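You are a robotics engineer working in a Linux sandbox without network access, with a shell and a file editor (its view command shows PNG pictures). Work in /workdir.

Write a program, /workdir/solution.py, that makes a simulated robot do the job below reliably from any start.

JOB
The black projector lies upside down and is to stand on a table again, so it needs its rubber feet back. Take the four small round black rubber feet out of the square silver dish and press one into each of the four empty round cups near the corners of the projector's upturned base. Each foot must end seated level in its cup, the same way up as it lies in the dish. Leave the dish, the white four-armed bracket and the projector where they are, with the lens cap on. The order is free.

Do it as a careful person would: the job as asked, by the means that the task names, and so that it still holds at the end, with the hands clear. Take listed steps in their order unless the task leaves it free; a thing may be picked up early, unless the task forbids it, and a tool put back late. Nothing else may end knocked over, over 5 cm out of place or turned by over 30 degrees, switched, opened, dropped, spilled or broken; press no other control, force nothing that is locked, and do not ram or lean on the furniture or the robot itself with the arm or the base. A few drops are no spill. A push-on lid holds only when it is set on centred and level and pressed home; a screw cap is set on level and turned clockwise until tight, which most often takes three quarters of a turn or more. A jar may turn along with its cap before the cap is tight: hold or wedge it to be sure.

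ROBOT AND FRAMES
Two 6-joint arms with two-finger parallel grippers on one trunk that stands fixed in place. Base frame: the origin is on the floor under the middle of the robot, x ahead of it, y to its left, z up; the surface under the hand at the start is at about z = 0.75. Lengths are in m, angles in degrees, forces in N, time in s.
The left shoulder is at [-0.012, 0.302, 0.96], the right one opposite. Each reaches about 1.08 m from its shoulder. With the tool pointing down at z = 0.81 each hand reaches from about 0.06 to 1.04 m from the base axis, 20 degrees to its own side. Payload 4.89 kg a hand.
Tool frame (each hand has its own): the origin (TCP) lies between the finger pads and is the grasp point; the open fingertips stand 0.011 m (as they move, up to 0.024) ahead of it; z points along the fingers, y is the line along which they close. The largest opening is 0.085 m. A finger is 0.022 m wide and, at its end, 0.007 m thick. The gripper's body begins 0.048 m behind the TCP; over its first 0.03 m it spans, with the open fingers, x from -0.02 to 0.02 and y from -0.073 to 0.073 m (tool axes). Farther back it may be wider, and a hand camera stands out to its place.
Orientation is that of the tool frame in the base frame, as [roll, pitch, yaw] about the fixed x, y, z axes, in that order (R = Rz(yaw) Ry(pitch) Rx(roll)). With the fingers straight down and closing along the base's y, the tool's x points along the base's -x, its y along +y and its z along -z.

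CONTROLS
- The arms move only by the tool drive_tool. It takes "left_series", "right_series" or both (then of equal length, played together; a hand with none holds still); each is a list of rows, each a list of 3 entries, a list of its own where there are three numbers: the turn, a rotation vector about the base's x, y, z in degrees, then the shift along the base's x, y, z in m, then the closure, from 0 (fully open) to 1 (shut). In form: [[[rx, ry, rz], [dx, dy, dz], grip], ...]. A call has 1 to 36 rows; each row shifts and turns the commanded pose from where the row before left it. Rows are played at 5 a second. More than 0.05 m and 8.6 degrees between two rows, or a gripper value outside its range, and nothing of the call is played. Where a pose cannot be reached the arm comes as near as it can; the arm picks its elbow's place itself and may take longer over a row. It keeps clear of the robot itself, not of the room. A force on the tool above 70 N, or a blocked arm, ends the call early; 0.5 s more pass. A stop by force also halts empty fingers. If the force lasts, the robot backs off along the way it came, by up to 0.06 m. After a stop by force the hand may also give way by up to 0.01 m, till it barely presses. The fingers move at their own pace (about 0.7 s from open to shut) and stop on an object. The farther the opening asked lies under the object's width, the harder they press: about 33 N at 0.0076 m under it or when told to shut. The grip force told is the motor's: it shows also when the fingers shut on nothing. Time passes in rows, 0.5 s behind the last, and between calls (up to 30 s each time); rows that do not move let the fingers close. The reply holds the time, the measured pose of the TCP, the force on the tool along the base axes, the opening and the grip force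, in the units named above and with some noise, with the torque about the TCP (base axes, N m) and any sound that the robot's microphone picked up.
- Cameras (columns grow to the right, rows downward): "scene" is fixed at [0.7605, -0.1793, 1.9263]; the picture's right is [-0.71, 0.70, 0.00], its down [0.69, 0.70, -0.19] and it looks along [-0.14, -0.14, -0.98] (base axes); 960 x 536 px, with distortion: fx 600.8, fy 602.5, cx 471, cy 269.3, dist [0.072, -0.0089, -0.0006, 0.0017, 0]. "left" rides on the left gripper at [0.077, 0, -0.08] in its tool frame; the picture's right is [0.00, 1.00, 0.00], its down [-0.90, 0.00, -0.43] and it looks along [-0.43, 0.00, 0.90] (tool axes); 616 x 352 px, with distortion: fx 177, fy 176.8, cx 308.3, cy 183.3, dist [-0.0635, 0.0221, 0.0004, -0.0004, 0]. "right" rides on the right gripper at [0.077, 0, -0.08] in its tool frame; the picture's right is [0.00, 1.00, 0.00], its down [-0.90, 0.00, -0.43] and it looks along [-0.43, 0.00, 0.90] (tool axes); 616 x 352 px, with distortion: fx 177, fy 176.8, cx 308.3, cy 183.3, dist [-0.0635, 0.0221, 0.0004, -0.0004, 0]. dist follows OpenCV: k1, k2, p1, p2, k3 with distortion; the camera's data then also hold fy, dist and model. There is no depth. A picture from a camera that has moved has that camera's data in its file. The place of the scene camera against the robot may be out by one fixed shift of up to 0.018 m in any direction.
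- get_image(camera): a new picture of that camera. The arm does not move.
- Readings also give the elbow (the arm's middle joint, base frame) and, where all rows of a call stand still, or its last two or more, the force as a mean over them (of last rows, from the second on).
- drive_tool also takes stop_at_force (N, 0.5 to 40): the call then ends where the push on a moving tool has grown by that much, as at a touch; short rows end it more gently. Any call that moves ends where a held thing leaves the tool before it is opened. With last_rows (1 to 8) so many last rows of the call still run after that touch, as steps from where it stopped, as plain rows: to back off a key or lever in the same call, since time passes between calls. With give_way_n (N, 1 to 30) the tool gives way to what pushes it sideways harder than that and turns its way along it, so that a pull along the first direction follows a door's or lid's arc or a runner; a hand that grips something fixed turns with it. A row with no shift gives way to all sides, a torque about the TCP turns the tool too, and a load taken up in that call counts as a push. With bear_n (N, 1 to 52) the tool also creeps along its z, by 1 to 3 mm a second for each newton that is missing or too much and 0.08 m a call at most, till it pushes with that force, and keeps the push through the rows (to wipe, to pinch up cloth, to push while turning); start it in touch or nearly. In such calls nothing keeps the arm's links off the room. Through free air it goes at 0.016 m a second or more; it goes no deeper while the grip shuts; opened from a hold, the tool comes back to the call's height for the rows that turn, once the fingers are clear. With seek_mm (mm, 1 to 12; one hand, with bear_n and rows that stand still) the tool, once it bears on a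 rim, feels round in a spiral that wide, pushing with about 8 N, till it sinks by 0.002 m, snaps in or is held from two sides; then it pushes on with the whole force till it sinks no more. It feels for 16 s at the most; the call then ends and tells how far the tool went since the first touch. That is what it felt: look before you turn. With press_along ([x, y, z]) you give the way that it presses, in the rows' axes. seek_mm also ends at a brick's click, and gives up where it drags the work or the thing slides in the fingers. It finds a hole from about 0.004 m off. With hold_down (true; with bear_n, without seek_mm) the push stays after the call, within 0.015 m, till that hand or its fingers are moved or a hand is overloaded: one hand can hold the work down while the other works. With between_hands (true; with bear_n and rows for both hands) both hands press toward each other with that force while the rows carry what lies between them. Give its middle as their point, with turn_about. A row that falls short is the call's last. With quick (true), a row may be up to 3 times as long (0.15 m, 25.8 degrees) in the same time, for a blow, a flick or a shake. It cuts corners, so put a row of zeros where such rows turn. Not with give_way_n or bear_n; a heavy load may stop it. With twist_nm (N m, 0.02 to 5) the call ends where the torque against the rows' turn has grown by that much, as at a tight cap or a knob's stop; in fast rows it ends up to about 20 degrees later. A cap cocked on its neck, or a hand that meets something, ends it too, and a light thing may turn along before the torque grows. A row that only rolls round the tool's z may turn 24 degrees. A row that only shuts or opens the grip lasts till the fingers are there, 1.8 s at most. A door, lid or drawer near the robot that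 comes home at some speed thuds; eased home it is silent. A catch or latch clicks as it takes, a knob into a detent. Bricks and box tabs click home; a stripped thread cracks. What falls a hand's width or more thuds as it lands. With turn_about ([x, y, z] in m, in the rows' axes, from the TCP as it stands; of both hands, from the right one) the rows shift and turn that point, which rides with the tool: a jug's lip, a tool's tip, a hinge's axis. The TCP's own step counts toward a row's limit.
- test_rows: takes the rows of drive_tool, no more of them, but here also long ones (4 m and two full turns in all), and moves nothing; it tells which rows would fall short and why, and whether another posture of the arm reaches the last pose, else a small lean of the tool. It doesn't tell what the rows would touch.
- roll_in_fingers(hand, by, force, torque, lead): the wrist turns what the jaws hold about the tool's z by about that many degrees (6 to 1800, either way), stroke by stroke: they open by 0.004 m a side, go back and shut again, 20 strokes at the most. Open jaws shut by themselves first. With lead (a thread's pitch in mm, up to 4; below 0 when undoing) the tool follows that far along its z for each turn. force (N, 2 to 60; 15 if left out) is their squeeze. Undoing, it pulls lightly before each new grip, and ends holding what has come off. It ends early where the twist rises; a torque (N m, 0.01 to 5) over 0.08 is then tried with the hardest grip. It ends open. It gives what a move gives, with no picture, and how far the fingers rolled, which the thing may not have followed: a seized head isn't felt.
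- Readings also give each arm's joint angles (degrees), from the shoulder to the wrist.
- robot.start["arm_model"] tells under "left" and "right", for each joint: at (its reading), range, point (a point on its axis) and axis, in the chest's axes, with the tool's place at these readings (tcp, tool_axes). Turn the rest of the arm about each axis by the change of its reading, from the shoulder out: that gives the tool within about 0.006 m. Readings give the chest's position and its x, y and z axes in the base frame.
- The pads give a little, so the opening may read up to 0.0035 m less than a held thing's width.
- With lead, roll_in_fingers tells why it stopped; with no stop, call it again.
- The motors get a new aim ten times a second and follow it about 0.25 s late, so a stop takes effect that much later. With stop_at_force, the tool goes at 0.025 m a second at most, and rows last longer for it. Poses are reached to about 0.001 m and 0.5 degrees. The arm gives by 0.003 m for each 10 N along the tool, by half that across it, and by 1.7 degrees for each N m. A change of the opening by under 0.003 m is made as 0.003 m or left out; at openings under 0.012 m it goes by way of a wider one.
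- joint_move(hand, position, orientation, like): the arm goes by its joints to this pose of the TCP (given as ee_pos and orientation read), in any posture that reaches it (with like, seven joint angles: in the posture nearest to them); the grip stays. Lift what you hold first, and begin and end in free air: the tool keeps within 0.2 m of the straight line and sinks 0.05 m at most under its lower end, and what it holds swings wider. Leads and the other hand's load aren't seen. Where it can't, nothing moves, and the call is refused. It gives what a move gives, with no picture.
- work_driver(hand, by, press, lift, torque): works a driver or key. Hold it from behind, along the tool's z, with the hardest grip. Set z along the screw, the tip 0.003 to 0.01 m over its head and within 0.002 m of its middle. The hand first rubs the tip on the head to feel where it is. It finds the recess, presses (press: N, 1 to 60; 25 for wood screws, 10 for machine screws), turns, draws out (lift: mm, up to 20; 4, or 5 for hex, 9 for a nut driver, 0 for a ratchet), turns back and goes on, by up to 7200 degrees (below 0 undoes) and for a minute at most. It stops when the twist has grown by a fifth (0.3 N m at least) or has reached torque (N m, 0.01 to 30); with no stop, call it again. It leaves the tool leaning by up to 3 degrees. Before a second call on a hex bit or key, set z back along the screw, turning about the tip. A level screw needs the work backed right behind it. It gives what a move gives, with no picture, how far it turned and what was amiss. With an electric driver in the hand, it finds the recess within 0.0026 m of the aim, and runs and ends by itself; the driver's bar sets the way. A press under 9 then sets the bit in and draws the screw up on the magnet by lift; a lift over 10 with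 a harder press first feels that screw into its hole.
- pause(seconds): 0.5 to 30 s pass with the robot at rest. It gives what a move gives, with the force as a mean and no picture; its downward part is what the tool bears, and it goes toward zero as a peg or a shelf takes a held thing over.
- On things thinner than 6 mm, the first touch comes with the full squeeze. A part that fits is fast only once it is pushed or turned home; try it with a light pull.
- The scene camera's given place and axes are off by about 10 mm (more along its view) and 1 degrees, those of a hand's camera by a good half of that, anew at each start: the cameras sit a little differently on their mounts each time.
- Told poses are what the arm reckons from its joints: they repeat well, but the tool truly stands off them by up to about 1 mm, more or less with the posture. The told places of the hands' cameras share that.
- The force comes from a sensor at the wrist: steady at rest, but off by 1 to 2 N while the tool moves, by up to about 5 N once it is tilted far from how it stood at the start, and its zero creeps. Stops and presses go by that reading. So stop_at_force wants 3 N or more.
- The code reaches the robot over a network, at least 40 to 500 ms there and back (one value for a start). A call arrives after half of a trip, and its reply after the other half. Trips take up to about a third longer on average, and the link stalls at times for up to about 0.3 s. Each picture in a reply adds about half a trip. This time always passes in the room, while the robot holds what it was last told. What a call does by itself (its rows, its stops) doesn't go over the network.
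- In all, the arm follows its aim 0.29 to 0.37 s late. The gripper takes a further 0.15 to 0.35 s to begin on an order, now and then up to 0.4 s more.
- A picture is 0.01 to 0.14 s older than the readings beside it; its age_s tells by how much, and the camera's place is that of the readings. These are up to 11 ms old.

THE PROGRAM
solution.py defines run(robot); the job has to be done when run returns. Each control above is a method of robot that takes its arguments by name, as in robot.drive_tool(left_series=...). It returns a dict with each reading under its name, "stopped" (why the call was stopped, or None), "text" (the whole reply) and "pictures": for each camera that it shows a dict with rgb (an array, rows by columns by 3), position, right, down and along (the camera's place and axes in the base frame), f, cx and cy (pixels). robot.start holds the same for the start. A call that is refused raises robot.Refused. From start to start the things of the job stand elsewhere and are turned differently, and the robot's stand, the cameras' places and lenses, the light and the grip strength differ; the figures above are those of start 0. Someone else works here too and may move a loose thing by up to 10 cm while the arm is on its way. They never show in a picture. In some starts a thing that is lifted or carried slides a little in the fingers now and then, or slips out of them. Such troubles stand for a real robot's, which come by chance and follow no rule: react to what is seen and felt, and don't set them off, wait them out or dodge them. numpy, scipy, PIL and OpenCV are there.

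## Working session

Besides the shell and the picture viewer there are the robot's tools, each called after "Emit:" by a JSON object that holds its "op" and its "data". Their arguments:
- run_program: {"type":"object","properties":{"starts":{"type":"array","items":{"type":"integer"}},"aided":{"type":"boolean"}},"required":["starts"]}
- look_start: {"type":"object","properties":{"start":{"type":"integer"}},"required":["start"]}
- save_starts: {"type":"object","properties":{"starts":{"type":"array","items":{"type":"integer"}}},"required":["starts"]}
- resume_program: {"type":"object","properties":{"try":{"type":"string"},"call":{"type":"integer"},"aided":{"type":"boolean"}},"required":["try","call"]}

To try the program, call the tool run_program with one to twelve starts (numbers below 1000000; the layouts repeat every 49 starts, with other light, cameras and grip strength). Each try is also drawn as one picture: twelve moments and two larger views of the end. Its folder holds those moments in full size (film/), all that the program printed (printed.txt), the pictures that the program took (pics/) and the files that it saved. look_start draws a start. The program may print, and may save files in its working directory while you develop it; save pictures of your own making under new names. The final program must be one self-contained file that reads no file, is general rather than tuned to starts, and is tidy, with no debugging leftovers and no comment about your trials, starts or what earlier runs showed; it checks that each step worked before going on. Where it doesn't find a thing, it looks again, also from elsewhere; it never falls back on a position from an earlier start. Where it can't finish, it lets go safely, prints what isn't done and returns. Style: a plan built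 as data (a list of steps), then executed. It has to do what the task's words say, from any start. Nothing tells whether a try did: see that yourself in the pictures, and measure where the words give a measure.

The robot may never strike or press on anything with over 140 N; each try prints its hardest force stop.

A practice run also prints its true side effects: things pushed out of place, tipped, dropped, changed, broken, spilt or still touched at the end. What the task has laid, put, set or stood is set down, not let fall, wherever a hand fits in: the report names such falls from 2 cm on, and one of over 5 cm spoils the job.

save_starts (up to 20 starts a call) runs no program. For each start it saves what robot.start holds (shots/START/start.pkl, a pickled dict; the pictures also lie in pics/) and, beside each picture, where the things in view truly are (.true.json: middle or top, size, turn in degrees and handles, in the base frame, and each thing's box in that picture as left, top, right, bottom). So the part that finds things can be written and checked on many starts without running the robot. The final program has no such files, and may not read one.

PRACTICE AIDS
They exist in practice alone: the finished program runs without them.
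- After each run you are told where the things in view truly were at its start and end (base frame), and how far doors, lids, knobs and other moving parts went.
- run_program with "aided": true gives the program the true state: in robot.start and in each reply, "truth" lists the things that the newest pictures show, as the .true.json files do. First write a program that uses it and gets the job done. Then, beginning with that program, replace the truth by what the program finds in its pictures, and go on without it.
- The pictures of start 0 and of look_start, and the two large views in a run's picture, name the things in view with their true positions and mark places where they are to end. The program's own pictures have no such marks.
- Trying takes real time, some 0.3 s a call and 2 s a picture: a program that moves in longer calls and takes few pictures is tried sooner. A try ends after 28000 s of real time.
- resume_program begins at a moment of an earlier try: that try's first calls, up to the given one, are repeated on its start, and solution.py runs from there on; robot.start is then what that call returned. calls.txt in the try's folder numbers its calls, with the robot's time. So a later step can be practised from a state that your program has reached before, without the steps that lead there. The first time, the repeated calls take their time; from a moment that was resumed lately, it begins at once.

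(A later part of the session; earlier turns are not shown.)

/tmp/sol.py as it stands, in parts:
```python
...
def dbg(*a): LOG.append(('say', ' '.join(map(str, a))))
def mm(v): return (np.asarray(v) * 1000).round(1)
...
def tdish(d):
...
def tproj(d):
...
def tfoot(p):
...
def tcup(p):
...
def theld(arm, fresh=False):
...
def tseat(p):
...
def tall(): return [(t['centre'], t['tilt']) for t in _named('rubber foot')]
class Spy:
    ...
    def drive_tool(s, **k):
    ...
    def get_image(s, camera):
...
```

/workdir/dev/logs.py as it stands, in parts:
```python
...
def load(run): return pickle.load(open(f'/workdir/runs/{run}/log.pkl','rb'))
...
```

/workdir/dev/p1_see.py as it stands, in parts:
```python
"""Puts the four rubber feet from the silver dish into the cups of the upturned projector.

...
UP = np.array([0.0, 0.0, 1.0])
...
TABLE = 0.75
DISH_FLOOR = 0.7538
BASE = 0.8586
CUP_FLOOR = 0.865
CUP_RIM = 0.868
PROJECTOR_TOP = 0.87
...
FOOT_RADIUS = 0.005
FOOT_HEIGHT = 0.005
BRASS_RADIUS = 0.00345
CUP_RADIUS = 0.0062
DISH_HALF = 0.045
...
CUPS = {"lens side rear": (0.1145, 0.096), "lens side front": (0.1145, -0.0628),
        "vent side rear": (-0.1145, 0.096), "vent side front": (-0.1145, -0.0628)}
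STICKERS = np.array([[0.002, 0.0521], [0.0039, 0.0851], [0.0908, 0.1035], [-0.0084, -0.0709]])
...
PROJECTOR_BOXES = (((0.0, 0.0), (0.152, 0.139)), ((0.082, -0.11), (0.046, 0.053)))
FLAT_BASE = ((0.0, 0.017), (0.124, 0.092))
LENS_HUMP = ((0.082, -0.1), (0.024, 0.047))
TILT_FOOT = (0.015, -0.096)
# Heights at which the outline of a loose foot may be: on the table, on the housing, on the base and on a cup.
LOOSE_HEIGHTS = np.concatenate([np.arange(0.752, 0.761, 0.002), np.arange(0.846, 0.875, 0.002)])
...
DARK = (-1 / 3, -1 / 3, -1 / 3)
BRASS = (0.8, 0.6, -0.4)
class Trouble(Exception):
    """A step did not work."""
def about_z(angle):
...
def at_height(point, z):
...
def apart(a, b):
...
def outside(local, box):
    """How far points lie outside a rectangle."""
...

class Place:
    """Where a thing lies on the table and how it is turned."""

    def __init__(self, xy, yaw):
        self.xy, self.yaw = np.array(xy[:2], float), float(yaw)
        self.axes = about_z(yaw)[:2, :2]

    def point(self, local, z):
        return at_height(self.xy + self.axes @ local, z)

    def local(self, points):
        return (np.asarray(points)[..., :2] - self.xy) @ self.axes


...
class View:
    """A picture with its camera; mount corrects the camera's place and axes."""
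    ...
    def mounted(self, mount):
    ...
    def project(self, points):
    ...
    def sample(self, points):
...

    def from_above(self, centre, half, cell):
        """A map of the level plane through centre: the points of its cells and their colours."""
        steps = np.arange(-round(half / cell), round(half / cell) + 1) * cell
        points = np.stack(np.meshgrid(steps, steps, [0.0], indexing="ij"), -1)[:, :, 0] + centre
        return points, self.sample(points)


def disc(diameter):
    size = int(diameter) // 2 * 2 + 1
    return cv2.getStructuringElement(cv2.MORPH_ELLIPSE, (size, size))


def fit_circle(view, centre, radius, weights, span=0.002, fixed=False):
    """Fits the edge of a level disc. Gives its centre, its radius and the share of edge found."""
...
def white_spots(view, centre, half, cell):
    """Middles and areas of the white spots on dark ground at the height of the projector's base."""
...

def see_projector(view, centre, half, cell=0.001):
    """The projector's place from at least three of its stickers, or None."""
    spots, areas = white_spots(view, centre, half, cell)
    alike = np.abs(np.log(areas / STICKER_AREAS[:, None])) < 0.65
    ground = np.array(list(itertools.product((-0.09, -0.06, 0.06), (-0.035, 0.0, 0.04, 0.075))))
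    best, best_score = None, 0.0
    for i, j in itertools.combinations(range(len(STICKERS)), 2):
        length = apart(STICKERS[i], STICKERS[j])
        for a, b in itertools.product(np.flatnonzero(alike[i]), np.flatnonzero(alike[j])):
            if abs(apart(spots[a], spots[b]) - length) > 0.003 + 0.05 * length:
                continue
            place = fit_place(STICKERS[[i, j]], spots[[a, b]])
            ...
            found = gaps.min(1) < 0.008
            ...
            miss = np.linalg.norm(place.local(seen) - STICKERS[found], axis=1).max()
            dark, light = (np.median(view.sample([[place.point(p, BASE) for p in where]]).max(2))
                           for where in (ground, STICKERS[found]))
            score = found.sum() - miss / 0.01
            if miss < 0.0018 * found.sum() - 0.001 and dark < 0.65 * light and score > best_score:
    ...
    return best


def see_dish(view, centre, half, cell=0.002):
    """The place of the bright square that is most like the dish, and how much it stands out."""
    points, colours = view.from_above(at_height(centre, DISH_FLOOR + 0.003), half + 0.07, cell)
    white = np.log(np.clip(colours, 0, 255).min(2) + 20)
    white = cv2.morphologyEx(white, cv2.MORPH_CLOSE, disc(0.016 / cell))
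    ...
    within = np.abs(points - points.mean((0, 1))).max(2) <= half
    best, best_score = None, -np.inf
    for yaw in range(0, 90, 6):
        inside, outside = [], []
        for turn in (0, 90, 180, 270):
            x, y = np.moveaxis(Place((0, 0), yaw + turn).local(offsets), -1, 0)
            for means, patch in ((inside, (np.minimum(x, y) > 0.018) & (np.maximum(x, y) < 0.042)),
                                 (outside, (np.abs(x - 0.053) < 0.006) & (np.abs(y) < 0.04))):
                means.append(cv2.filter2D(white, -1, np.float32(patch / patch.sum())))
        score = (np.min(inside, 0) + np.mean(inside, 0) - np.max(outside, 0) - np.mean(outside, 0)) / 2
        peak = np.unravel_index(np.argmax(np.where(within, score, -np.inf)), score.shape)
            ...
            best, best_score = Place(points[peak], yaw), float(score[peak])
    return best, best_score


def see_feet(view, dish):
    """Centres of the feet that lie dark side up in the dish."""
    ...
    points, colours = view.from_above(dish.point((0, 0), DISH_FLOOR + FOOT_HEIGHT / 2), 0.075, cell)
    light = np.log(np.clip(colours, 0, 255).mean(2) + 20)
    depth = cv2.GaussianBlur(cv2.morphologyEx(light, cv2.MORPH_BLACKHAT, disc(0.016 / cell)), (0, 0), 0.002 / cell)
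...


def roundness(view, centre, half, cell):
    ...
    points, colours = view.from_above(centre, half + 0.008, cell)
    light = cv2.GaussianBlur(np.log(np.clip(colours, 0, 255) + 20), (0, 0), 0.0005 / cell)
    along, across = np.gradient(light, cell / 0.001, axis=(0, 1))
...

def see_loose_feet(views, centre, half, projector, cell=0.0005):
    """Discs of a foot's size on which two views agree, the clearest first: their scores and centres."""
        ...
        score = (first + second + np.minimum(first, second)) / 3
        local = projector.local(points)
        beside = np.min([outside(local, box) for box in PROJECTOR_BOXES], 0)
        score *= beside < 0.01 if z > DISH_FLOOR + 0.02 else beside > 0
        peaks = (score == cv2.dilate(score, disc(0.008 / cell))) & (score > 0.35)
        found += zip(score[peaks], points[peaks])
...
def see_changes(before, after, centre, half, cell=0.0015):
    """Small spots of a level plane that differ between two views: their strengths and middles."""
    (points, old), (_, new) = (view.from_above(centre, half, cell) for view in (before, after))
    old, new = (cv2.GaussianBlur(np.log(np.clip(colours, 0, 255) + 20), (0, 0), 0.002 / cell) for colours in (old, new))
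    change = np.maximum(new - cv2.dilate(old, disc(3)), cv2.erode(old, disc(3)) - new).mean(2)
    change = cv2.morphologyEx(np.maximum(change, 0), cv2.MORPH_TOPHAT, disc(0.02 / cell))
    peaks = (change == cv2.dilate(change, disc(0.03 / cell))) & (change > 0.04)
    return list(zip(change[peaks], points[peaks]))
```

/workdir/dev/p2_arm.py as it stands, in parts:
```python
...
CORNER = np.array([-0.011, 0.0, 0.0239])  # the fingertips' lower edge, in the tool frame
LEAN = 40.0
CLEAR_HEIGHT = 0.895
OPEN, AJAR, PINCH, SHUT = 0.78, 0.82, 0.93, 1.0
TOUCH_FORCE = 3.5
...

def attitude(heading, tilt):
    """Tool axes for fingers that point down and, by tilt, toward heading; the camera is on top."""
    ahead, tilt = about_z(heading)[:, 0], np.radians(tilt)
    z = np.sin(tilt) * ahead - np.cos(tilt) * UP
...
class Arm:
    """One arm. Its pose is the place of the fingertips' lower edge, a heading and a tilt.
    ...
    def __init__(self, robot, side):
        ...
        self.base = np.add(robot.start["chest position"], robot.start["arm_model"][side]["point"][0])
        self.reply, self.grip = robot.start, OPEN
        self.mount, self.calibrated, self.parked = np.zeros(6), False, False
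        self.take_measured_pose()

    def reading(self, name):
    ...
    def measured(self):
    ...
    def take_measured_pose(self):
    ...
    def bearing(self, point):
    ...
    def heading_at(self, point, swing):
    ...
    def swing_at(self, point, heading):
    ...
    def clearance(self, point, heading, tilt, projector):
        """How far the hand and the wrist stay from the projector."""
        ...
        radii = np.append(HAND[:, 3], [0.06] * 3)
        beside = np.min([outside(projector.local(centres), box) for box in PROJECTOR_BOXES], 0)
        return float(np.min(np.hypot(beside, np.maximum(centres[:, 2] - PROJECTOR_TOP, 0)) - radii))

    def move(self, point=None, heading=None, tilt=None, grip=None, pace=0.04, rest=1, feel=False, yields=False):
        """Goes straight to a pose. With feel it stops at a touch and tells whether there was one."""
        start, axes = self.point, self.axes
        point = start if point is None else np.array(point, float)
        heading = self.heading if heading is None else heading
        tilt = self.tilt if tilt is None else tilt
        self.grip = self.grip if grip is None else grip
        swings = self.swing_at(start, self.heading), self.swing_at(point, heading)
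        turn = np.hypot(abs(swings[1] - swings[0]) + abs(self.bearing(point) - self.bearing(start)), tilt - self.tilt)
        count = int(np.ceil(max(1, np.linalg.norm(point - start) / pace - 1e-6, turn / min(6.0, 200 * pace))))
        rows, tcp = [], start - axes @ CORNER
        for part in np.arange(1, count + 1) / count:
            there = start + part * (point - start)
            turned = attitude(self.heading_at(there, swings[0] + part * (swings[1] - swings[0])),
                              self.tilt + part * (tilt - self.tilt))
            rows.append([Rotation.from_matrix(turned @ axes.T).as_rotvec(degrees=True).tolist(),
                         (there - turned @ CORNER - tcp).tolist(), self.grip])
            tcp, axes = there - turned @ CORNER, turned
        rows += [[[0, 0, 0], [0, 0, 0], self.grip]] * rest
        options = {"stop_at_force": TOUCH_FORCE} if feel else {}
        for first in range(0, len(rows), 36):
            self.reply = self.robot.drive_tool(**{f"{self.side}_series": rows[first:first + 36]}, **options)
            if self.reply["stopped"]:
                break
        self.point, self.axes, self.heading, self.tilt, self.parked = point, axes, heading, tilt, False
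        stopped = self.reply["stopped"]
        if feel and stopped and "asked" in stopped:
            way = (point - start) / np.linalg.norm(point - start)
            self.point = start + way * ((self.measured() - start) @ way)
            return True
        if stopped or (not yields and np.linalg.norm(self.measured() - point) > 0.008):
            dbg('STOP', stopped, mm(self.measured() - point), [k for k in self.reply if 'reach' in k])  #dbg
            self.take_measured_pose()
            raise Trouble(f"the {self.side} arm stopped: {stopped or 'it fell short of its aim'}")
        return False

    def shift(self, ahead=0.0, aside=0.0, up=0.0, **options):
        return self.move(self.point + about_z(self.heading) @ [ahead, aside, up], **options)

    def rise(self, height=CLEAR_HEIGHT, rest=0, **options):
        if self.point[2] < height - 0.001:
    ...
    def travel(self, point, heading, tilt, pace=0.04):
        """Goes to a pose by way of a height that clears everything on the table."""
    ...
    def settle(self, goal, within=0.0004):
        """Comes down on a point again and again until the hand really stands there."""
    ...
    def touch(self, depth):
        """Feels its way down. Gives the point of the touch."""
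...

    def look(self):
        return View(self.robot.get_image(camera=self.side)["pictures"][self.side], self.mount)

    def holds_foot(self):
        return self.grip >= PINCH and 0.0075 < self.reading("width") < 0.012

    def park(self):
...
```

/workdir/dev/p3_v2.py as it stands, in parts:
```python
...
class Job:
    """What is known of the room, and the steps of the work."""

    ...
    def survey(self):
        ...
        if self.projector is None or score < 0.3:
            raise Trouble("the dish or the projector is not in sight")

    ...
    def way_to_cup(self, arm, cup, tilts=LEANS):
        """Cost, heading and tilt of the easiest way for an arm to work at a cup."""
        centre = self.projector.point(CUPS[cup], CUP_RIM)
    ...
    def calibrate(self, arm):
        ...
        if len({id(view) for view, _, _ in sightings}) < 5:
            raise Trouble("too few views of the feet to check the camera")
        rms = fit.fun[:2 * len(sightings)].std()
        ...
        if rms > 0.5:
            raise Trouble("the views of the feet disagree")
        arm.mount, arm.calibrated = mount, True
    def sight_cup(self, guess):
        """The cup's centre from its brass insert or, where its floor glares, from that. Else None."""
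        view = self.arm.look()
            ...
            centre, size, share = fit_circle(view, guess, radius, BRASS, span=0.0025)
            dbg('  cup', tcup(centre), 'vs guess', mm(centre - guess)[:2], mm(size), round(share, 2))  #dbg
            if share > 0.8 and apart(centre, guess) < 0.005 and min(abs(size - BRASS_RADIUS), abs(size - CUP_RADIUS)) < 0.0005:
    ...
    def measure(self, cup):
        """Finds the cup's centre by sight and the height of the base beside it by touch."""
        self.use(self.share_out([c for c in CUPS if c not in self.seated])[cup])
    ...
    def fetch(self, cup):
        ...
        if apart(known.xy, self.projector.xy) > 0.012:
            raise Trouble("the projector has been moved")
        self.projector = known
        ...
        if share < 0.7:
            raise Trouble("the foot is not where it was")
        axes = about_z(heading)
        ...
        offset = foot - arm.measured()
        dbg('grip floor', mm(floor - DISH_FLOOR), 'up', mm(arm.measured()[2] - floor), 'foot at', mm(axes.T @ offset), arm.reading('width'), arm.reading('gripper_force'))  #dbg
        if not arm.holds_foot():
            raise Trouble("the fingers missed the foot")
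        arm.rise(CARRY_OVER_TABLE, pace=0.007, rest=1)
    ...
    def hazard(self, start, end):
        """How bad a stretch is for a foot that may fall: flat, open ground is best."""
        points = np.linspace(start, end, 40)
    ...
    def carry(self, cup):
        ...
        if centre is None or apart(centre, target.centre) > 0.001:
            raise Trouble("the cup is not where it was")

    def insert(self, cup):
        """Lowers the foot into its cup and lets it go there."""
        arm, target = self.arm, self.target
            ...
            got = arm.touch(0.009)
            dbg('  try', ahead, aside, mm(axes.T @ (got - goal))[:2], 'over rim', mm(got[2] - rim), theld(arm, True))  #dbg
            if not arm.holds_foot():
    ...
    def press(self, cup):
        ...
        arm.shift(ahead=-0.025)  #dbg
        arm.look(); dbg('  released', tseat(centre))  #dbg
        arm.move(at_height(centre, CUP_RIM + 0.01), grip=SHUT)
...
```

```bash
cd /workdir; python3 - <<'E'
import re
s=open('dev/p1_see.py').read()
s=s.replace('''BASE = 0.8586
''','''DISH_RIM = 0.762
HOUSING = 0.847
BASE = 0.8586
''')
s=s.replace('''TILT_FOOT = (0.015, -0.096)
''','''TILT_FOOT = (0.016, -0.096)
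BUMPS = (*CUPS.values(), TILT_FOOT)
ROUND_STICKER = STICKERS[2]
''')
s=s.replace('''class Place:
''','''def beside_projector(local):
    return np.min([outside(local, box) for box in PROJECTOR_BOXES], 0)


class Place:
''')
s=s.replace('''    def from_above(self''','''    def brightness(self, centre):
        """Of the middle of a foot."""
        spots = centre + np.array(list(itertools.product((-0.0015, 0, 0.0015), (-0.0015, 0, 0.0015), [0])))
        return float(np.median(self.sample([spots]).mean(2)))

    def from_above(self''')
s=s.replace('''def see_projector(view, centre, half, cell=0.001):
    """The projector's place from at least three of its stickers, or None."""
    spots, areas = white_spots(view, centre, half, cell)
''','''def see_projector(view, centre, half):
    """The projector's place from at least three of its stickers, or None."""
    spots, areas = white_spots(view, centre, half + 0.14, 0.001 if half < 0.2 else 0.0015)
''')
s=s.replace("ground = np.array(list(itertools.product((-0.09, -0.06, 0.06), (-0.035, 0.0, 0.04, 0.075))))",
"ground = np.array(list(itertools.product((-0.1, -0.07, -0.045, 0.05, 0.1), (-0.04, 0.0, 0.04, 0.075))))")
s=s.replace('''            dark, light = (np.median(view.sample([[place.point(p, BASE) for p in where]]).max(2))
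                           for where in (ground, STICKERS[found]))
''','''            dark, light = (np.percentile(view.sample([[place.point(p, BASE) for p in where]]).max(2), 70)
                           for where in (ground, STICKERS[found]))
''')
s=s.replace('''    """The place of the bright square that is most like the dish, and how much it stands out."""''','''    """The place of the bright square that is most like the dish, or None."""''')
s=s.replace("    best, best_score = None, -np.inf\n    for yaw in range(0, 90, 6):\n        inside, outside = [], []","    best, best_score = None, 0.28\n    for yaw in range(0, 90, 6):\n        inner, outer = [], []")
s=s.replace("((inside, (np.minimum","((inner, (np.minimum").replace("                                 (outside, (np.abs(x - 0.053)","                                 (outer, (np.abs(x - 0.053)")
s=s.replace("(np.min(inside, 0) + np.mean(inside, 0) - np.max(outside, 0) - np.mean(outside, 0)) / 2","(np.min(inner, 0) + np.mean(inner, 0) - np.max(outer, 0) - np.mean(outer, 0)) / 2")
s=s.replace("    return best, best_score\n","    dbg('  dish score', round(best_score, 2), tdish(best))  #dbg\n    return best\n")
s=s.replace('''        local = projector.local(points)
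        beside = np.min([outside(local, box) for box in PROJECTOR_BOXES], 0)
        score *= beside < 0.01 if z > DISH_FLOOR + 0.02 else beside > 0
''','''        beside = beside_projector(projector.local(points))
        score *= beside < 0.01 if z > DISH_RIM else beside > 0
''')
s=s.replace("""    old, new = (cv2.GaussianBlur(np.log(np.clip(colours, 0, 255) + 20), (0, 0), 0.002 / cell) for colours in (old, new))
""","""    old, new = (cv2.GaussianBlur(lightness(colours), (0, 0), 0.002 / cell) for colours in (old, new))
""")
s=s.replace("cv2.GaussianBlur(np.log(np.clip(colours, 0, 255) + 20), (0, 0), 0.0005 / cell)","cv2.GaussianBlur(lightness(colours), (0, 0), 0.0005 / cell)")
s=s.replace("np.log(np.clip(colours, 0, 255).min(2) + 20)","lightness(colours).min(2)").replace("np.log(np.clip(colours, 0, 255).mean(2) + 20)","lightness(colours.mean(2))")
s=s.replace('''def disc(diameter):''','''def lightness(colours):
    return np.log(np.clip(colours, 0, 255) + 20)


def disc(diameter):''')
s=s.replace('''    """Small spots of a level plane that differ between two views: their strengths and middles."""''','''    """Middles of the small spots of a level plane that differ between two views, the strongest first."""''')
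s=s.replace("& (change > 0.04)\n    return list(zip(change[peaks], points[peaks]))","& (change > 0.12)\n    return points[peaks][np.argsort(-change[peaks])]")
open('dev/p1_see.py','w').write(s)

s=open('dev/p2_arm.py').read()
s=s.replace('''

def attitude(''','''# The underside of the open, leaning fingers: ahead, aside and above their lower edge.
FINGERS = np.array([[ahead, aside, 0.84 * ahead if ahead > 0 else -1.19 * ahead]
                    for ahead in np.arange(-0.018, 0.017, 0.003) for aside in (-0.016, -0.011, -0.006, 0.006, 0.011, 0.016)])


def attitude(''',1)
s=s.replace('''        self.reply, self.grip = robot.start, OPEN
        self.mount, self.calibrated, self.parked = np.zeros(6), False, False
''','''        self.reply, self.grip, self.parked = robot.start, OPEN, False
        self.load = None  # where a held foot is: ahead, aside and above the fingertips' edge
        self.mount, self.calibrated = np.zeros(6), False
        self.pale = 255.0  # brighter than this, a foot shows its white side
''')
s=s.replace("        beside = np.min([outside(projector.local(centres), box) for box in PROJECTOR_BOXES], 0)\n","        beside = beside_projector(projector.local(centres))\n")
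a=s.index("    def move(self"); b=s.index("    def shift(self")
s=s[:a]+'''    def move(self, point=None, heading=None, tilt=None, grip=None, pace=0.04, rest=1, feel=False, yields=False):
        """Goes straight to a pose. With feel it stops at a touch and tells whether there was one."""
        start, axes = self.point, self.axes
        point = start if point is None else np.array(point, float)
        heading = self.heading if heading is None else heading
        tilt = self.tilt if tilt is None else tilt
        self.grip = self.grip if grip is None else grip
        if self.grip < PINCH:
            self.load = None
        swings = self.swing_at(start, self.heading), self.swing_at(point, heading)
        turn = np.hypot(abs(swings[1] - swings[0]) + abs(self.bearing(point) - self.bearing(start)), tilt - self.tilt)
        count = int(np.ceil(max(1, np.linalg.norm(point - start) / pace - 1e-6, turn / min(6.0, 200 * pace))))
        rows, places, tcp = [], [], start - axes @ CORNER
        for part in np.minimum(np.arange(1, count + rest + 1) / count, 1):
            there = start + part * (point - start)
            turned = attitude(self.heading_at(there, swings[0] + part * (swings[1] - swings[0])),
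                              self.tilt + part * (tilt - self.tilt))
            rows.append([Rotation.from_matrix(turned @ axes.T).as_rotvec(degrees=True).round(6).tolist(),
                         (there - turned @ CORNER - tcp).round(8).tolist(), self.grip])
            places.append(there)
            tcp, axes = there - turned @ CORNER, turned
        self.axes, self.heading, self.tilt, self.parked = axes, heading, tilt, False
        for first in range(0, len(rows), 36):
            self.point = places[first:first + 36][-1]
            if self.play(rows[first:first + 36], feel, yields):
                way = (point - start) / np.linalg.norm(point - start)
                self.point = start + way * ((self.measured() - start) @ way)
                return True
        return False

    def play(self, rows, feel, yields):
        """Plays rows and checks that they went well. Tells whether they ended at a touch."""
        try:
            self.reply = self.robot.drive_tool(**{f"{self.side}_series": rows},
                                               **({"stop_at_force": TOUCH_FORCE} if feel else {}))
            fault = self.reply["stopped"]
        except self.robot.Refused as refusal:
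            fault = str(refusal)
        if self.load is not None and not self.holds_foot():
            self.load, fault = None, "the foot slipped out of the fingers"
        elif feel and fault and "asked" in fault:
            return True
        elif not (fault or yields) and np.linalg.norm(self.measured() - self.point) > 0.008:
            fault = "it fell short of its aim"
        if fault:
            dbg('STOP', self.reply['stopped'], mm(self.measured() - self.point), self.reading('width'))  #dbg
            self.take_measured_pose()
            raise Trouble(f"{self.side} arm: {fault}")
        return False

'''+s[b:]
s=s.replace('''    def look(self):''','''    def bear_down(self, force):
        """From a touch, pushes straight down with a force and comes up again."""
        top, idle = self.point, self.reading("ft_force")[2] - TOUCH_FORCE / 2
        felt = 0.0
        while felt < force - 3 and top[2] - self.point[2] < 0.04:
            self.shift(up=-np.clip((force - felt) / 2800, 0.0015, 0.01), pace=0.003, rest=2, yields=True)
            felt = self.reading("ft_force")[2] - idle
        dbg('  pressed', round(felt, 1), self.reading('ft_force'))  #dbg
        self.move(top + 0.004 * UP, pace=0.01)

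    def look(self):''')
s=s.replace('''        return self.grip >= PINCH and 0.0075 < self.reading("width") < 0.012''','''        return 0.0075 < self.reading("width") < 0.012''')
open('dev/p2_arm.py','w').write(s)
E
cat > dev/p3_job.py <<'E'


# ---------------------------------------------------------------- the job

LEANS = (LEAN, LEAN + 8)
TURNING_TILTS = (0.0, 72.0)
CUP_SWINGS = (12, 20, 30, 45, 60, 80, 100, 120)
FOOT_SWINGS = CUP_SWINGS + (150, 180, 210, 240, 270, 300)
PRESS_FORCE = 45.0
CARRY_OVER_TABLE, CARRY_OVER_BASE, CARRY_PACE = 0.768, 0.877, 0.018
TRIES = 6
# Views of the dish: turn, tilt, and the fingertips' place ahead, aside and above its middle.
CALIBRATION_VIEWS = ((0, 40, (-0.07, 0, 0.08)), (0, 40, (-0.06, 0, 0.025)), (0, 40, (-0.09, 0.03, 0.03)),
                     (30, 40, (-0.055, -0.03, 0.025)), (30, 15, (-0.045, 0, 0.025)),
                     (70, 15, (-0.045, 0, 0.03)), (0, 15, (-0.045, 0, 0.025)))
DISH_VIEWS = ((-0.07, 0, 0.035), (-0.06, 0.05, 0.035), (-0.06, -0.05, 0.035))

# A cup as measured: its centre, the hand's heading and tilt there, the felt height of the base,
# and whether it was seen to be empty.
Target = collections.namedtuple("Target", "centre heading tilt level empty")
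# A loose foot: how clearly it was seen, its centre, and whether its dark side is up.
Foot = collections.namedtuple("Foot", "score centre upright")
Step = collections.namedtuple("Step", "action cup")


class Job:
    """What is known of the room, and the steps of the work."""

    def __init__(self, robot):
        self.robot = robot
        self.arms = [Arm(robot, "right"), Arm(robot, "left")]
        self.arm = self.arms[0]
        self.dish = self.projector = self.first_scene = self.target = None
        self.shares = {}
        self.mishaps = []  # where the fingers were when a step failed
        self.seated = set()

    # Finding the dish and the projector

    def scene(self):
        for arm in self.arms:
            arm.park()
        return View(self.robot.get_image(camera="scene")["pictures"]["scene"])

    def look_over(self, xy, back, height):
        arm, middle = self.arm, at_height(xy, height)
        headings = [arm.heading_at(middle, swing) for swing in CUP_SWINGS]
        poses = [(middle - back * about_z(heading)[:, 0], heading, LEAN) for heading in headings]
        arm.travel(*min(poses, key=lambda pose: max(0.5, arm.strain(*pose))))
        return arm.look()

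    def guesses(self, see, known):
        """Rough places of a thing: where it was, then by the scene camera, then by hand from high up."""
        if known is not None:
            yield known
        for xy in (None, None, (0.6, -0.25), (0.6, 0.1), (0.85, -0.25), (0.8, 0.1)):
            if xy is None:
                place = see(self.scene(), (0.65, 0.0), 0.47)
            else:
                xy = (xy[0], self.arm.sign * xy[1])
                place = see(self.look_over(xy, 0.12, 1.05), xy, 0.25)
            if place is not None:
                yield place

    def find(self, name, see, known):
        for guess in self.guesses(see, known):
            for back, height in ((0.11, 0.94), (0.2, 1.04)):
                view = self.look_over(guess.xy, back, height)
                place = see(view, guess.xy, 0.16)
                if place is not None:
                    return place, view
        raise Trouble(f"the {name} is not in sight")

    def find_projector(self):
        self.projector, _ = self.find("projector", see_projector, self.projector)
        dbg('projector', tproj(self.projector))  #dbg

    def find_dish(self):
        self.dish, view = self.find("dish", see_dish, self.dish)
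        projector = see_projector(view, self.projector.xy, 0.16)
        dbg('dish', tdish(self.dish), tproj(projector))  #dbg
        if projector is not None and apart(projector.xy, self.projector.xy) > 0.025:
            known = self.projector
            self.find_projector()
            if apart(known.xy, self.projector.xy) > 0.008:
                raise Trouble("the projector has been moved")

    def relief(self, points):
        """The height of what stands at these points."""
        local, in_dish = self.projector.local(points), np.abs(self.dish.local(points)).max(-1)
        to_bump = np.min([np.linalg.norm(local - bump, axis=-1) for bump in BUMPS], 0)
        return np.select([(to_bump < 0.008) | (outside(local, LENS_HUMP) == 0), outside(local, FLAT_BASE) == 0,
                          beside_projector(local) == 0, in_dish < DISH_HALF - 0.003, in_dish < DISH_HALF + 0.001],
                         [PROJECTOR_TOP, BASE, HOUSING, DISH_FLOOR, DISH_RIM], TABLE)

    # Choosing arm and heading

    def way_to_cup(self, arm, cup):
        """Cost, heading and tilt of the easiest way for an arm to work at a cup."""
        centre = self.projector.point(CUPS[cup], CUP_RIM)
        ways = []
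        for swing, tilt in itertools.product(CUP_SWINGS, LEANS):
            heading = arm.heading_at(centre, swing)
            strain = max(arm.strain(centre + about_z(heading) @ offset, heading, tilt)
                         for offset in ([0.004, 0, -0.03], [0.004, 0, 0.03], [-0.05, 0, 0.03]))
            ways.append((strain + swing / 600 + abs(tilt - LEAN) / 60, heading, tilt))
        return min(ways)

    def way_to_foot(self, arm, point, *tilts):
        """Cost and heading of the easiest way to work at a point of a surface, clear of what is round it."""
        ways = []
        for swing in FOOT_SWINGS:
            heading = arm.heading_at(point, swing)
            poses = [(point + about_z(heading) @ offset, heading, tilt)
                     for offset in ([0, 0, 0], [-0.025, 0, 0.014]) for tilt in tilts]
            room = min(arm.clearance(*pose, self.projector) for pose in poses) if point[2] < HOUSING - 0.03 else 1.0
            fingers = point + FINGERS @ about_z(heading).T
            snag = np.maximum(self.relief(fingers) - fingers[:, 2] - 0.001, 0)
            ways.append((max(arm.strain(*pose) for pose in poses) + abs(swing - 20) / 1000
                         + max(0.0, 0.03 - room) / 0.025 + (snag.max() + 3 * snag.mean()) / 0.008, heading))
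        return min(ways)

    def share_out(self):
        """Settles which arm does which of the open cups."""
        cups, costs = [cup for cup in CUPS if cup not in self.seated], {}
        for arm, cup in itertools.product(self.arms, cups):
            at_cup, _, tilt = self.way_to_cup(arm, cup)
            costs[arm, cup] = max(at_cup, self.way_to_foot(arm, self.dish.point((0, 0), DISH_FLOOR), tilt)[0])

        def total(choice):
            each = [costs[pair] for pair in zip(choice, cups)]
            return sum(cost + 10 * (cost > 1.1) for cost in each) + sum(
                0.4 if not arm.calibrated else 0.0 for arm in set(choice))
        self.shares = dict(zip(cups, min(itertools.product(self.arms, repeat=len(cups)), key=total)))
        dbg('share', *['%s %.2f cup %d/%d;' % (a.side[0], costs[a, c], a.swing_at(self.projector.point(CUPS[c], 0), self.way_to_cup(a, c)[1]) + .5, self.way_to_cup(a, c)[2]) for c, a in self.shares.items()])  #dbg

    def use(self, arm):
        for other in self.arms:
            if other is not arm:
                other.park()
        self.arm = arm

    def look_from_near(self, spot, heading, tilt, offset):
        arm = self.arm
        point = spot + about_z(heading) @ offset
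        while point[2] < CLEAR_HEIGHT and arm.clearance(point, heading, tilt, self.projector) < 0.012:
            point[2] += 0.01
        turn = (heading - arm.heading + 180) % 360 - 180
        way = [(arm.point + part * (point - arm.point), arm.heading + part * turn, arm.tilt + part * (tilt - arm.tilt))
               for part in np.linspace(0, 1, 12)]
        if abs(arm.swing_at(point, heading) - arm.swing_at(arm.point, arm.heading)) < 100 and all(
                pose[0][2] > DISH_RIM + 0.004 and arm.clearance(*pose, self.projector) > 0.01 for pose in way):
            arm.move(point, heading, tilt)
        else:
            arm.travel(point, heading, tilt)
        return arm.look()

    def calibrate(self, arm):
        """Finds how a hand camera really sits, from views of the feet in the dish."""
        self.use(arm)
        self.find_projector()
        self.find_dish()
        middle = self.dish.point((0, 0), DISH_FLOOR)
        sightings, feet, mount = [], None, np.zeros(6)
        swing = arm.swing_at(middle, self.way_to_foot(arm, middle, LEAN)[1])

        def misses(unknown):
            spots = unknown[6:].reshape(-1, 3)
            return np.concatenate([v.mounted(unknown[:6]).project(spots[k]) - pixel for v, k, pixel in sightings] + [
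                unknown[:3] * 30, unknown[3:6] * 15, (spots[:, 2] - DISH_FLOOR - FOOT_HEIGHT / 2) * 150])
        for turn, tilt, offset in CALIBRATION_VIEWS:
            heading = arm.heading_at(middle, swing + (turn if swing < 200 else -turn))
            view = self.look_from_near(middle, heading, tilt, offset).mounted(mount)
            dish = see_dish(view, self.dish.xy, 0.04)
            seen = [] if dish is None else see_feet(view, dish)
            dbg('  cal', len(seen), round(arm.point[2], 3))  #dbg
            if not seen:
                continue
            if feet is None:
                feet = np.array(seen)
            shifts = [s - f for s in seen for f in feet if apart(s, f) < 0.016]
            for centre in seen:
                gaps = np.linalg.norm(feet + (np.median(shifts, 0) if shifts else 0) - centre, axis=1)
                if gaps.min() < 0.005:
                    sightings.append((view, gaps.argmin(), view.project(centre)))
            fit = least_squares(misses, np.append(mount, feet), x_scale=0.001, loss="soft_l1", f_scale=0.4)
            mount, feet = fit.x[:6], fit.x[6:].reshape(-1, 3)
        if len({id(view) for view, _, _ in sightings}) < 5:
            raise Trouble("too few views of the feet to check the camera")
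        dbg('calibrated', arm.side, len(sightings), round(fit.fun[:2 * len(sightings)].std(), 2), mm(mount[:3]), np.degrees(mount[3:]).round(2), [tfoot(f) for f in feet])  #dbg
        if fit.fun[:2 * len(sightings)].std() > 0.5:
            raise Trouble("the views of the feet disagree")
        rubber = np.median([view.mounted(mount).brightness(feet[k]) for view, k, _ in sightings])
        arm.mount, arm.pale, arm.calibrated = mount, np.sqrt(235 * rubber), True

    # Finding feet

    def foot_in_dish(self, tilt):
        """The centre of the handiest foot that lies dark side up in the dish, or None."""
        arm = self.arm
        middle = self.dish.point((0, 0), DISH_FLOOR)
        heading = self.way_to_foot(arm, middle, tilt)[1]
        for offset in DISH_VIEWS:
            view = self.look_from_near(middle, heading, tilt, offset)
            dish = see_dish(view, self.dish.xy, 0.04)
            if dish is None:
                self.dish = None
                raise Trouble("the dish is not where it was")
            self.dish = dish
            feet = [foot for foot in see_feet(view, dish) if view.brightness(foot) < arm.pale]
            if feet:
                foot = min(feet, key=lambda f: self.way_to_foot(arm, at_height(f, DISH_FLOOR), tilt)[0]
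                           + 20 * min(apart(f, dish.xy), 0.02))
                spot = at_height(foot, DISH_FLOOR)
                view = self.look_from_near(spot, self.way_to_foot(arm, spot, tilt)[1], tilt, (-0.025, 0, 0.014))
                foot, radius, share = fit_circle(view, foot, FOOT_RADIUS, DARK, span=0.003)
                dbg('foot', len(feet), tfoot(foot), mm(radius), round(share, 2))  #dbg
                if share < 0.7:
                    raise Trouble("the foot is not where it was")
                return foot
        return None

    def inspect(self, xy, half, masked=(*BUMPS, ROUND_STICKER)):
        """Looks at a spot from two sides. Gives the loose feet within half of it, the clearest first."""
        arm = self.arm
        spot = at_height(xy, min(BASE, self.relief(np.array(xy))))
        cost, heading = self.way_to_foot(arm, spot + 0.03 * UP, LEAN)
        if arm.strain(spot + 0.03 * UP - 0.03 * about_z(heading)[:, 0], heading, LEAN) > 1.1:
            return []
        views = [self.look_from_near(spot, heading, LEAN, (-0.03 - half, aside, 0.03)) for aside in (-0.025, 0.025)]
        feet = [Foot(score, centre, max(view.brightness(centre) for view in views) < arm.pale)
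                for score, centre in see_loose_feet(views, spot, half, self.projector)
                if all(apart(self.projector.local(centre), place) > 0.006 for place in masked)]
        dbg('  inspect', spot, half, [(round(f.score, 2), f.upright, tfoot(f.centre)) for f in feet[:3]])  #dbg
        return feet

    def changed_spots(self):
        """Where the scene camera now shows something small that was not there at first."""
        view = self.scene()
        seen = see_projector(view, (0.65, 0.0), 0.47)
        offset = np.append(self.projector.xy - (self.projector if seen is None else seen).xy, 0)
        spots = []
        for point in see_changes(self.first_scene, view, at_height((0.75, 0), TABLE + FOOT_HEIGHT), 0.6):
            higher = point + (view.position - point) * (BASE - TABLE) / (view.position[2] - point[2]) + offset
            spot = higher if beside_projector(self.projector.local(higher)) < 0.003 else point + offset
            if (spot[0] > self.dish.xy[0] - 0.08 and apart(spot, self.dish.xy) > 0.06
                    and all(apart(self.projector.local(spot), cup) > 0.01 for cup in CUPS.values())):
                spots.append(spot)
        return spots[:5]

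    def leads(self):
        """Spots to search for a stray foot, and how far round each: the likeliest first."""
        for point in self.mishaps[::-1]:
            yield point, 0.06
        yield self.dish.xy, 0.06
        for point in self.changed_spots():
            yield point, 0.03
        for local in itertools.product((-0.1, 0.0, 0.1), (-0.07, 0.06)):
            yield self.projector.point(local, BASE), 0.07
        for point, turn in itertools.product(self.mishaps[:-3:-1], range(0, 360, 60)):
            yield point + 0.1 * about_z(turn)[:, 0], 0.07

    def search(self):
        for spot, half in self.leads():
            for candidate in self.inspect(spot, half)[:2]:
                feet = self.inspect(candidate.centre, 0.008) if candidate.score > 0.42 else []
                if feet and feet[0].score > 0.58:
                    return feet[0]
        raise Trouble("no loose foot is in sight")

    # Handling feet

    def pinch(self, foot, heading, tilt, floor=None):
        """Takes a foot low down by its sides. Unless told, it feels where the floor is."""
        arm, axes = self.arm, about_z(heading)
        above = foot + 0.011 * UP
        arm.move(grip=OPEN, rest=0)
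        if abs((heading - arm.heading + 180) % 360 - 180) > 8 or apart(arm.point, above) > 0.08:
            arm.travel(above, heading, tilt)
        arm.move(above, heading, tilt, rest=0)
        if floor is None:
            arm.move(foot + 0.005 * UP)
            floor = arm.touch(0.014)[2]
            if floor > foot[2] + 0.0005:
                raise Trouble("the fingers met something beside the foot")
        arm.settle(at_height(foot, floor + 0.0004))
        arm.move(grip=PINCH, rest=2)
        dbg('grip floor', mm(floor - foot[2]), 'up', mm(arm.measured()[2] - floor), arm.reading('width'), arm.reading('gripper_force'))  #dbg
        if not arm.holds_foot():
            raise Trouble("the fingers missed the foot")
        arm.load = axes.T @ (foot - arm.measured())
        arm.rise(floor + 0.014, pace=0.007, rest=1)
        dbg('held', mm(arm.load), 'true', theld(arm, True))  #dbg

    def hazard(self, start, end):
        """How bad a stretch is for a foot that may fall: flat, open ground is best."""
        points = np.linspace(start, end, 40)
        by_wall = beside_projector(self.projector.local(points)) < 0.03
        by_edge = points[:, 0] < self.dish.xy[0] - 0.025
        return apart(start, end) * np.mean(np.where(self.relief(points) == BASE, 0.15, 0.2 + by_wall + by_edge))

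    def low_stretch(self, start, toward, swing):
        """How far the hand can go from start toward a point at the height of start."""
        arm, reached = self.arm, start
        for point in np.linspace(start, at_height(toward, start[2]), 40):
            pose = point, arm.heading_at(point, swing), arm.tilt
            if arm.clearance(*pose, self.projector) < 0.018 or arm.strain(*pose) > 0.8:
                break
            reached = point
        return reached

    def bring(self, end, heading):
        """Carries a foot to a point, as low over the table and the projector as they allow."""
        arm = self.arm
        arm.rise(CARRY_OVER_TABLE, pace=CARRY_PACE)
        swings = arm.swing_at(arm.point, arm.heading), arm.swing_at(end, heading)
        ways = [self.projector.point(local, CARRY_OVER_BASE)
                for local in itertools.product(np.linspace(-0.105, 0.105, 9), np.linspace(-0.045, 0.09, 6))]
        via = min(ways + [at_height(end, CARRY_OVER_BASE)], key=lambda p: self.hazard(arm.point, p) + self.hazard(p, end))
        climb, descent = self.low_stretch(arm.point, via, swings[0]), self.low_stretch(end, via, swings[1])
        part = apart(climb, via) / (apart(climb, via) + apart(via, descent) + 1e-6)
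        for point, swing in ((climb, swings[0]), (at_height(climb, CARRY_OVER_BASE), swings[0]),
                             (via, swings[0] + part * (swings[1] - swings[0])),
                             (at_height(descent, CARRY_OVER_BASE), swings[1]), (descent, swings[1])):
            if np.linalg.norm(point - arm.point) > 0.001 or abs(arm.swing_at(arm.point, arm.heading) - swing) > 1:
                arm.move(point, arm.heading_at(point, swing), pace=CARRY_PACE, rest=0)
                dbg_drop(self)  #dbg
        arm.move(end, heading, pace=CARRY_PACE)

    def let_go(self):
        """Sets the held foot on what is below it. Gives the point at which the fingers opened."""
        arm = self.arm
        point = arm.touch(0.022)
        arm.move(grip=OPEN, rest=2)
        arm.shift(up=0.014, pace=0.005, rest=0)
        return point

    def put_in_dish(self):
        middle = self.dish.point((0, 0), DISH_FLOOR)
        self.bring(at_height(middle, CARRY_OVER_TABLE), self.way_to_foot(self.arm, middle, self.arm.tilt)[1])
        return self.let_go()

    def turn_over(self, foot):
        """Turns a foot in the dish over in two goes: onto its side, then onto its other face."""
        arm = self.arm
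        spot = at_height(foot, DISH_FLOOR)
        cost, heading = self.way_to_foot(arm, spot, *TURNING_TILTS)
        dbg('turn over', round(cost, 2), arm.swing_at(spot, heading))  #dbg
        for _ in range(2):
            spot = spot - 0.003 * about_z(heading)[:, 0]
            self.pinch(spot + FOOT_HEIGHT / 2 * UP, heading, TURNING_TILTS[0])
            arm.move(tilt=TURNING_TILTS[1], pace=0.03)
            spot = at_height(self.let_go(), DISH_FLOOR) - 0.003 * about_z(heading)[:, 0]
            arm.move(tilt=LEAN, rest=0)
            dbg('  turned', theld(arm, True))  #dbg

    def sight_cup(self, guess):
        """The cup's centre from its brass insert or, where its floor glares, from that. Else None."""
        view = self.arm.look()
        for radius in (BRASS_RADIUS, CUP_RADIUS):
            centre, size, share = fit_circle(view, guess, radius, BRASS, span=0.0025)
            dbg('  cup', tcup(centre), 'vs guess', mm(centre - guess)[:2], mm(size), round(share, 2))  #dbg
            right_size = min(abs(size - BRASS_RADIUS), abs(size - CUP_RADIUS)) < 0.0005
            if share > 0.8 and right_size and apart(centre, guess) < 0.005:
                return centre
        return None

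    def feel_level(self, cup):
        """The height of the projector's base beside a cup, as the arm reckons it."""
        arm, corner = self.arm, np.array(CUPS[cup])
        for inward in ((0.004, 0.028), (0.028, 0.012), (0.004, 0.05)):
            local = corner - np.sign(corner) * inward
            arm.rise(CARRY_OVER_BASE)
            arm.move(self.projector.point(local, CARRY_OVER_BASE), rest=0)
            arm.move(self.projector.point(local, BASE + 0.008))
            level = arm.touch(0.013)[2]
            if abs(level - BASE) < 0.0022:
                return level
        raise Trouble("the projector's base is not at its height")

    def feel_foot(self):
        """How much higher than a seated foot is what stands in the cup."""
        arm, target = self.arm, self.target
        arm.settle(at_height(target.centre, PROJECTOR_TOP + 0.006), within=0.0006)
        return arm.touch(0.013)[2] - target.level - (PROJECTOR_TOP - BASE)

    def take_out(self):
        """Takes a foot that does not sit right off its cup."""
        target = self.target
        feet = self.inspect(target.centre, 0.006, masked=())
        self.pinch(feet[0].centre if feet else at_height(target.centre, PROJECTOR_TOP), target.heading, target.tilt,
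                   floor=target.level + CUP_RIM - BASE)

    # The steps

    def prepare(self, _):
        """Finds the things and shares the cups out among the arms."""
        view = self.first_scene = self.scene()
        self.projector = next(self.guesses(see_projector, see_projector(view, (0.65, 0.0), 0.47)), None)
        self.dish = next(self.guesses(see_dish, see_dish(view, (0.65, 0.0), 0.47)), None)
        if self.projector is None or self.dish is None:
            raise Trouble("the dish or the projector is not in sight")
        self.share_out()
        for arm in self.arms[::-1]:
            if arm in self.shares.values() and not arm.calibrated:
                self.calibrate(arm)

    def measure(self, cup):
        """Finds the cup's centre by sight and the height of the base beside it by touch."""
        self.use(self.shares[cup])
        arm = self.arm
        if not arm.calibrated:
            self.calibrate(arm)
        arm.move(grip=SHUT)
        self.find_projector()
        guess = self.projector.point(CUPS[cup], CUP_FLOOR)
        cost, heading, tilt = self.way_to_cup(arm, cup)
        if cost > 1.3:
            self.share_out()
            if self.shares[cup] is not arm:
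                raise Trouble("the cup is out of this arm's reach")
        arm.travel(at_height(guess, CLEAR_HEIGHT) - 0.04 * about_z(heading)[:, 0], heading, tilt)
        sights = []
        for offset in ([-0.045, 0, 0.011], [-0.03, 0.015, 0.011], [-0.027, -0.01, 0.011]):
            arm.move(guess + about_z(heading) @ offset)
            sights.append(self.sight_cup(guess))
        sights = [centre for centre in sights if centre is not None]
        self.target = Target(np.median(sights or [guess], 0), heading, tilt, self.feel_level(cup), bool(sights))
        dbg('  level', mm(self.target.level - BASE), 'local', mm(self.projector.local(self.target.centre) - CUPS[cup]))  #dbg

    def fetch(self, _):
        """Takes a foot out of the dish or, once that is empty, one that has strayed."""
        arm, tilt = self.arm, self.target.tilt
        if not self.target.empty:
            return
        arm.rise(grip=OPEN)
        self.find_dish()
        for _ in range(4):
            centre = self.foot_in_dish(tilt)
            foot = self.search() if centre is None else Foot(1.0, centre, True)
            if foot.upright or apart(foot.centre, self.dish.xy) > 0.018:
                floor = at_height(foot.centre, foot.centre[2] - 0.0035)
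                self.pinch(foot.centre, self.way_to_foot(arm, floor, tilt)[1], tilt)
            if foot.upright:
                return
            self.turn_over(foot.centre if arm.load is None else self.put_in_dish())
        raise Trouble("the foot would not turn over")

    def carry(self, _):
        """Brings the foot to just before its cup and checks that the cup is still there."""
        target = self.target
        if not target.empty:
            return
        self.bring(at_height(target.centre, CARRY_OVER_BASE) - 0.025 * about_z(target.heading)[:, 0], target.heading)
        for _ in range(2):
            centre = self.sight_cup(target.centre)
            dbg('  held', theld(self.arm), self.arm.reading('gripper_force'))  #dbg
            if centre is not None and apart(centre, target.centre) < 0.001:
                return
            self.arm.shift(ahead=-0.012, aside=0.008, pace=CARRY_PACE)
        raise Trouble("the cup is not where it was")

    def insert(self, _):
        """Lowers the foot into its cup and lets it go there."""
        arm, target = self.arm, self.target
        if not target.empty:
            return
        axes, rim = about_z(target.heading), target.level + CUP_RIM - BASE
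        aim = target.centre - axes[:, 0] * (arm.load[0] - 0.0002)
        arm.move(at_height(aim, arm.point[2]), pace=0.015, rest=0)
        for ahead, aside in ((0, 0), (1, 0), (-1, 0), (0, 1), (0, -1), (0, 0)):
            arm.settle(at_height(aim + axes @ [0.0011 * ahead, 0.0009 * aside, 0] + dbg_miss(self), rim + 0.005))
            height = arm.touch(0.009)[2]
            dbg('  try', ahead, aside, 'over rim', mm(height - rim), theld(arm, True))  #dbg
            if height < rim + 0.0006:
                break
        arm.move(grip=AJAR, rest=2)
        arm.shift(up=0.01, pace=0.005, rest=0)

    def press(self, cup):
        """Presses the foot home and checks that it is there, dark side up and down in its cup."""
        arm, target = self.arm, self.target
        top = at_height(target.centre, PROJECTOR_TOP)
        arm.rise(CARRY_OVER_BASE)
        arm.move(at_height(top, PROJECTOR_TOP + 0.008) - 0.027 * about_z(target.heading)[:, 0])
        upright = arm.look().brightness(top) < arm.pale
        dbg('  released', tseat(top), upright)  #dbg
        arm.move(at_height(top, PROJECTOR_TOP + 0.008), grip=SHUT)
        excess = self.feel_foot()
        dbg('  excess', mm(excess))  #dbg
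        if excess < -0.001:
            raise Trouble("no foot is in the cup")
        for _ in range(2 if upright and excess < 0.0023 else 0):
            arm.bear_down(PRESS_FORCE)
            excess = self.feel_foot()
            dbg('  excess', mm(excess))  #dbg
            if -0.001 < excess < 0.0008:
                arm.rise(CARRY_OVER_BASE)
                self.seated.add(cup)
                arm.shift(ahead=-0.03); arm.look(); dbg('  seated', tseat(top))  #dbg
                return
        arm.rise(CARRY_OVER_BASE)
        self.take_out()
        raise Trouble("the foot did not sit right in its cup")

    def recover(self):
        """Gets the hand clear after a failed step. A foot that it still holds goes back into the dish."""
        arm = self.arm
        for _ in range(3):
            self.mishaps = [point for point in self.mishaps if apart(point, arm.point) > 0.02] + [arm.point]
            try:
                if arm.load is not None:
                    self.find_projector()
                    self.find_dish()
                    self.put_in_dish()
                if arm.grip == PINCH:
                    arm.move(grip=OPEN, rest=2)
                arm.rise()
                return
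            except Trouble as trouble:
                print(f"While getting clear: {trouble}.")

    def finish(self):
        """Sets down what a hand may still hold and takes both hands away."""
        for arm in self.arms:
            try:
                if arm.load is not None:
                    arm.touch(arm.point[2] - TABLE + 0.003)
                    arm.move(grip=OPEN, rest=2)
                arm.park()
            except Trouble as trouble:
                print(f"While taking the hands away: {trouble}.")


def steps_for(cup):
    return [Step(action, cup) for action in (Job.measure, Job.fetch, Job.carry, Job.insert, Job.press)]


def execute(job, plan):
    """Works through the steps. When one fails, all steps for its cup go to the end of the plan again."""
    whole, plan, failures = plan, list(plan), collections.Counter()
    while plan:
        step = plan.pop(0)
        dbg('==', step.action.__name__, step.cup, job.arm.reply['clock'])  #dbg
        try:
            step.action(job, step.cup)
        except Trouble as trouble:
            print(f"{step.action.__name__} ({step.cup or 'all cups'}): {trouble}.")
            dbg('TROUBLE', step.action.__name__, trouble, 'at', job.arm.measured(), tall(job.arm))  #dbg
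            job.recover()
            failures[step.cup] += 1
            plan = [other for other in plan if other.cup != step.cup]
            if failures[step.cup] < TRIES:
                plan += [other for other in whole if other.cup == step.cup]


def run(robot):
    job = Job(robot)
    execute(job, [Step(Job.prepare, None)])
    order = sorted(job.shares, key=lambda cup: job.shares[cup] is not job.arm)
    order = dbg_order(order)  #dbg
    execute(job, [step for cup in order for step in steps_for(cup)])
    job.finish()
    job.scene(); dbg('END', tall())  #dbg
    missing = [cup for cup in CUPS if cup not in job.seated]
    print(f"Not done: no foot is seated in these cups: {', '.join(missing)}." if missing else "All four feet are seated.")
E
```

```text
(no output)
```

```bash
cd /workdir; wc -l dev/p1_see.py dev/p2_arm.py dev/p3_job.py; grep -c "def " dev/p3_job.py; grep -n "def play\|def bear_down\|^FINGERS" dev/p2_arm.py; grep -n "def beside_projector\|def brightness\|def lightness\|^BUMPS" dev/p1_see.py
```

```text
  299 dev/p1_see.py
  200 dev/p2_arm.py
  566 dev/p3_job.py
 1065 total
43
16:FINGERS = np.array([[ahead, aside, 0.84 * ahead if ahead > 0 else -1.19 * ahead]
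127:    def play(self, rows, feel, yields):
179:    def bear_down(self, force):
44:BUMPS = (*CUPS.values(), TILT_FOOT)
75:def beside_projector(local):
124:    def brightness(self, centre):
136:def lightness(colours):
```

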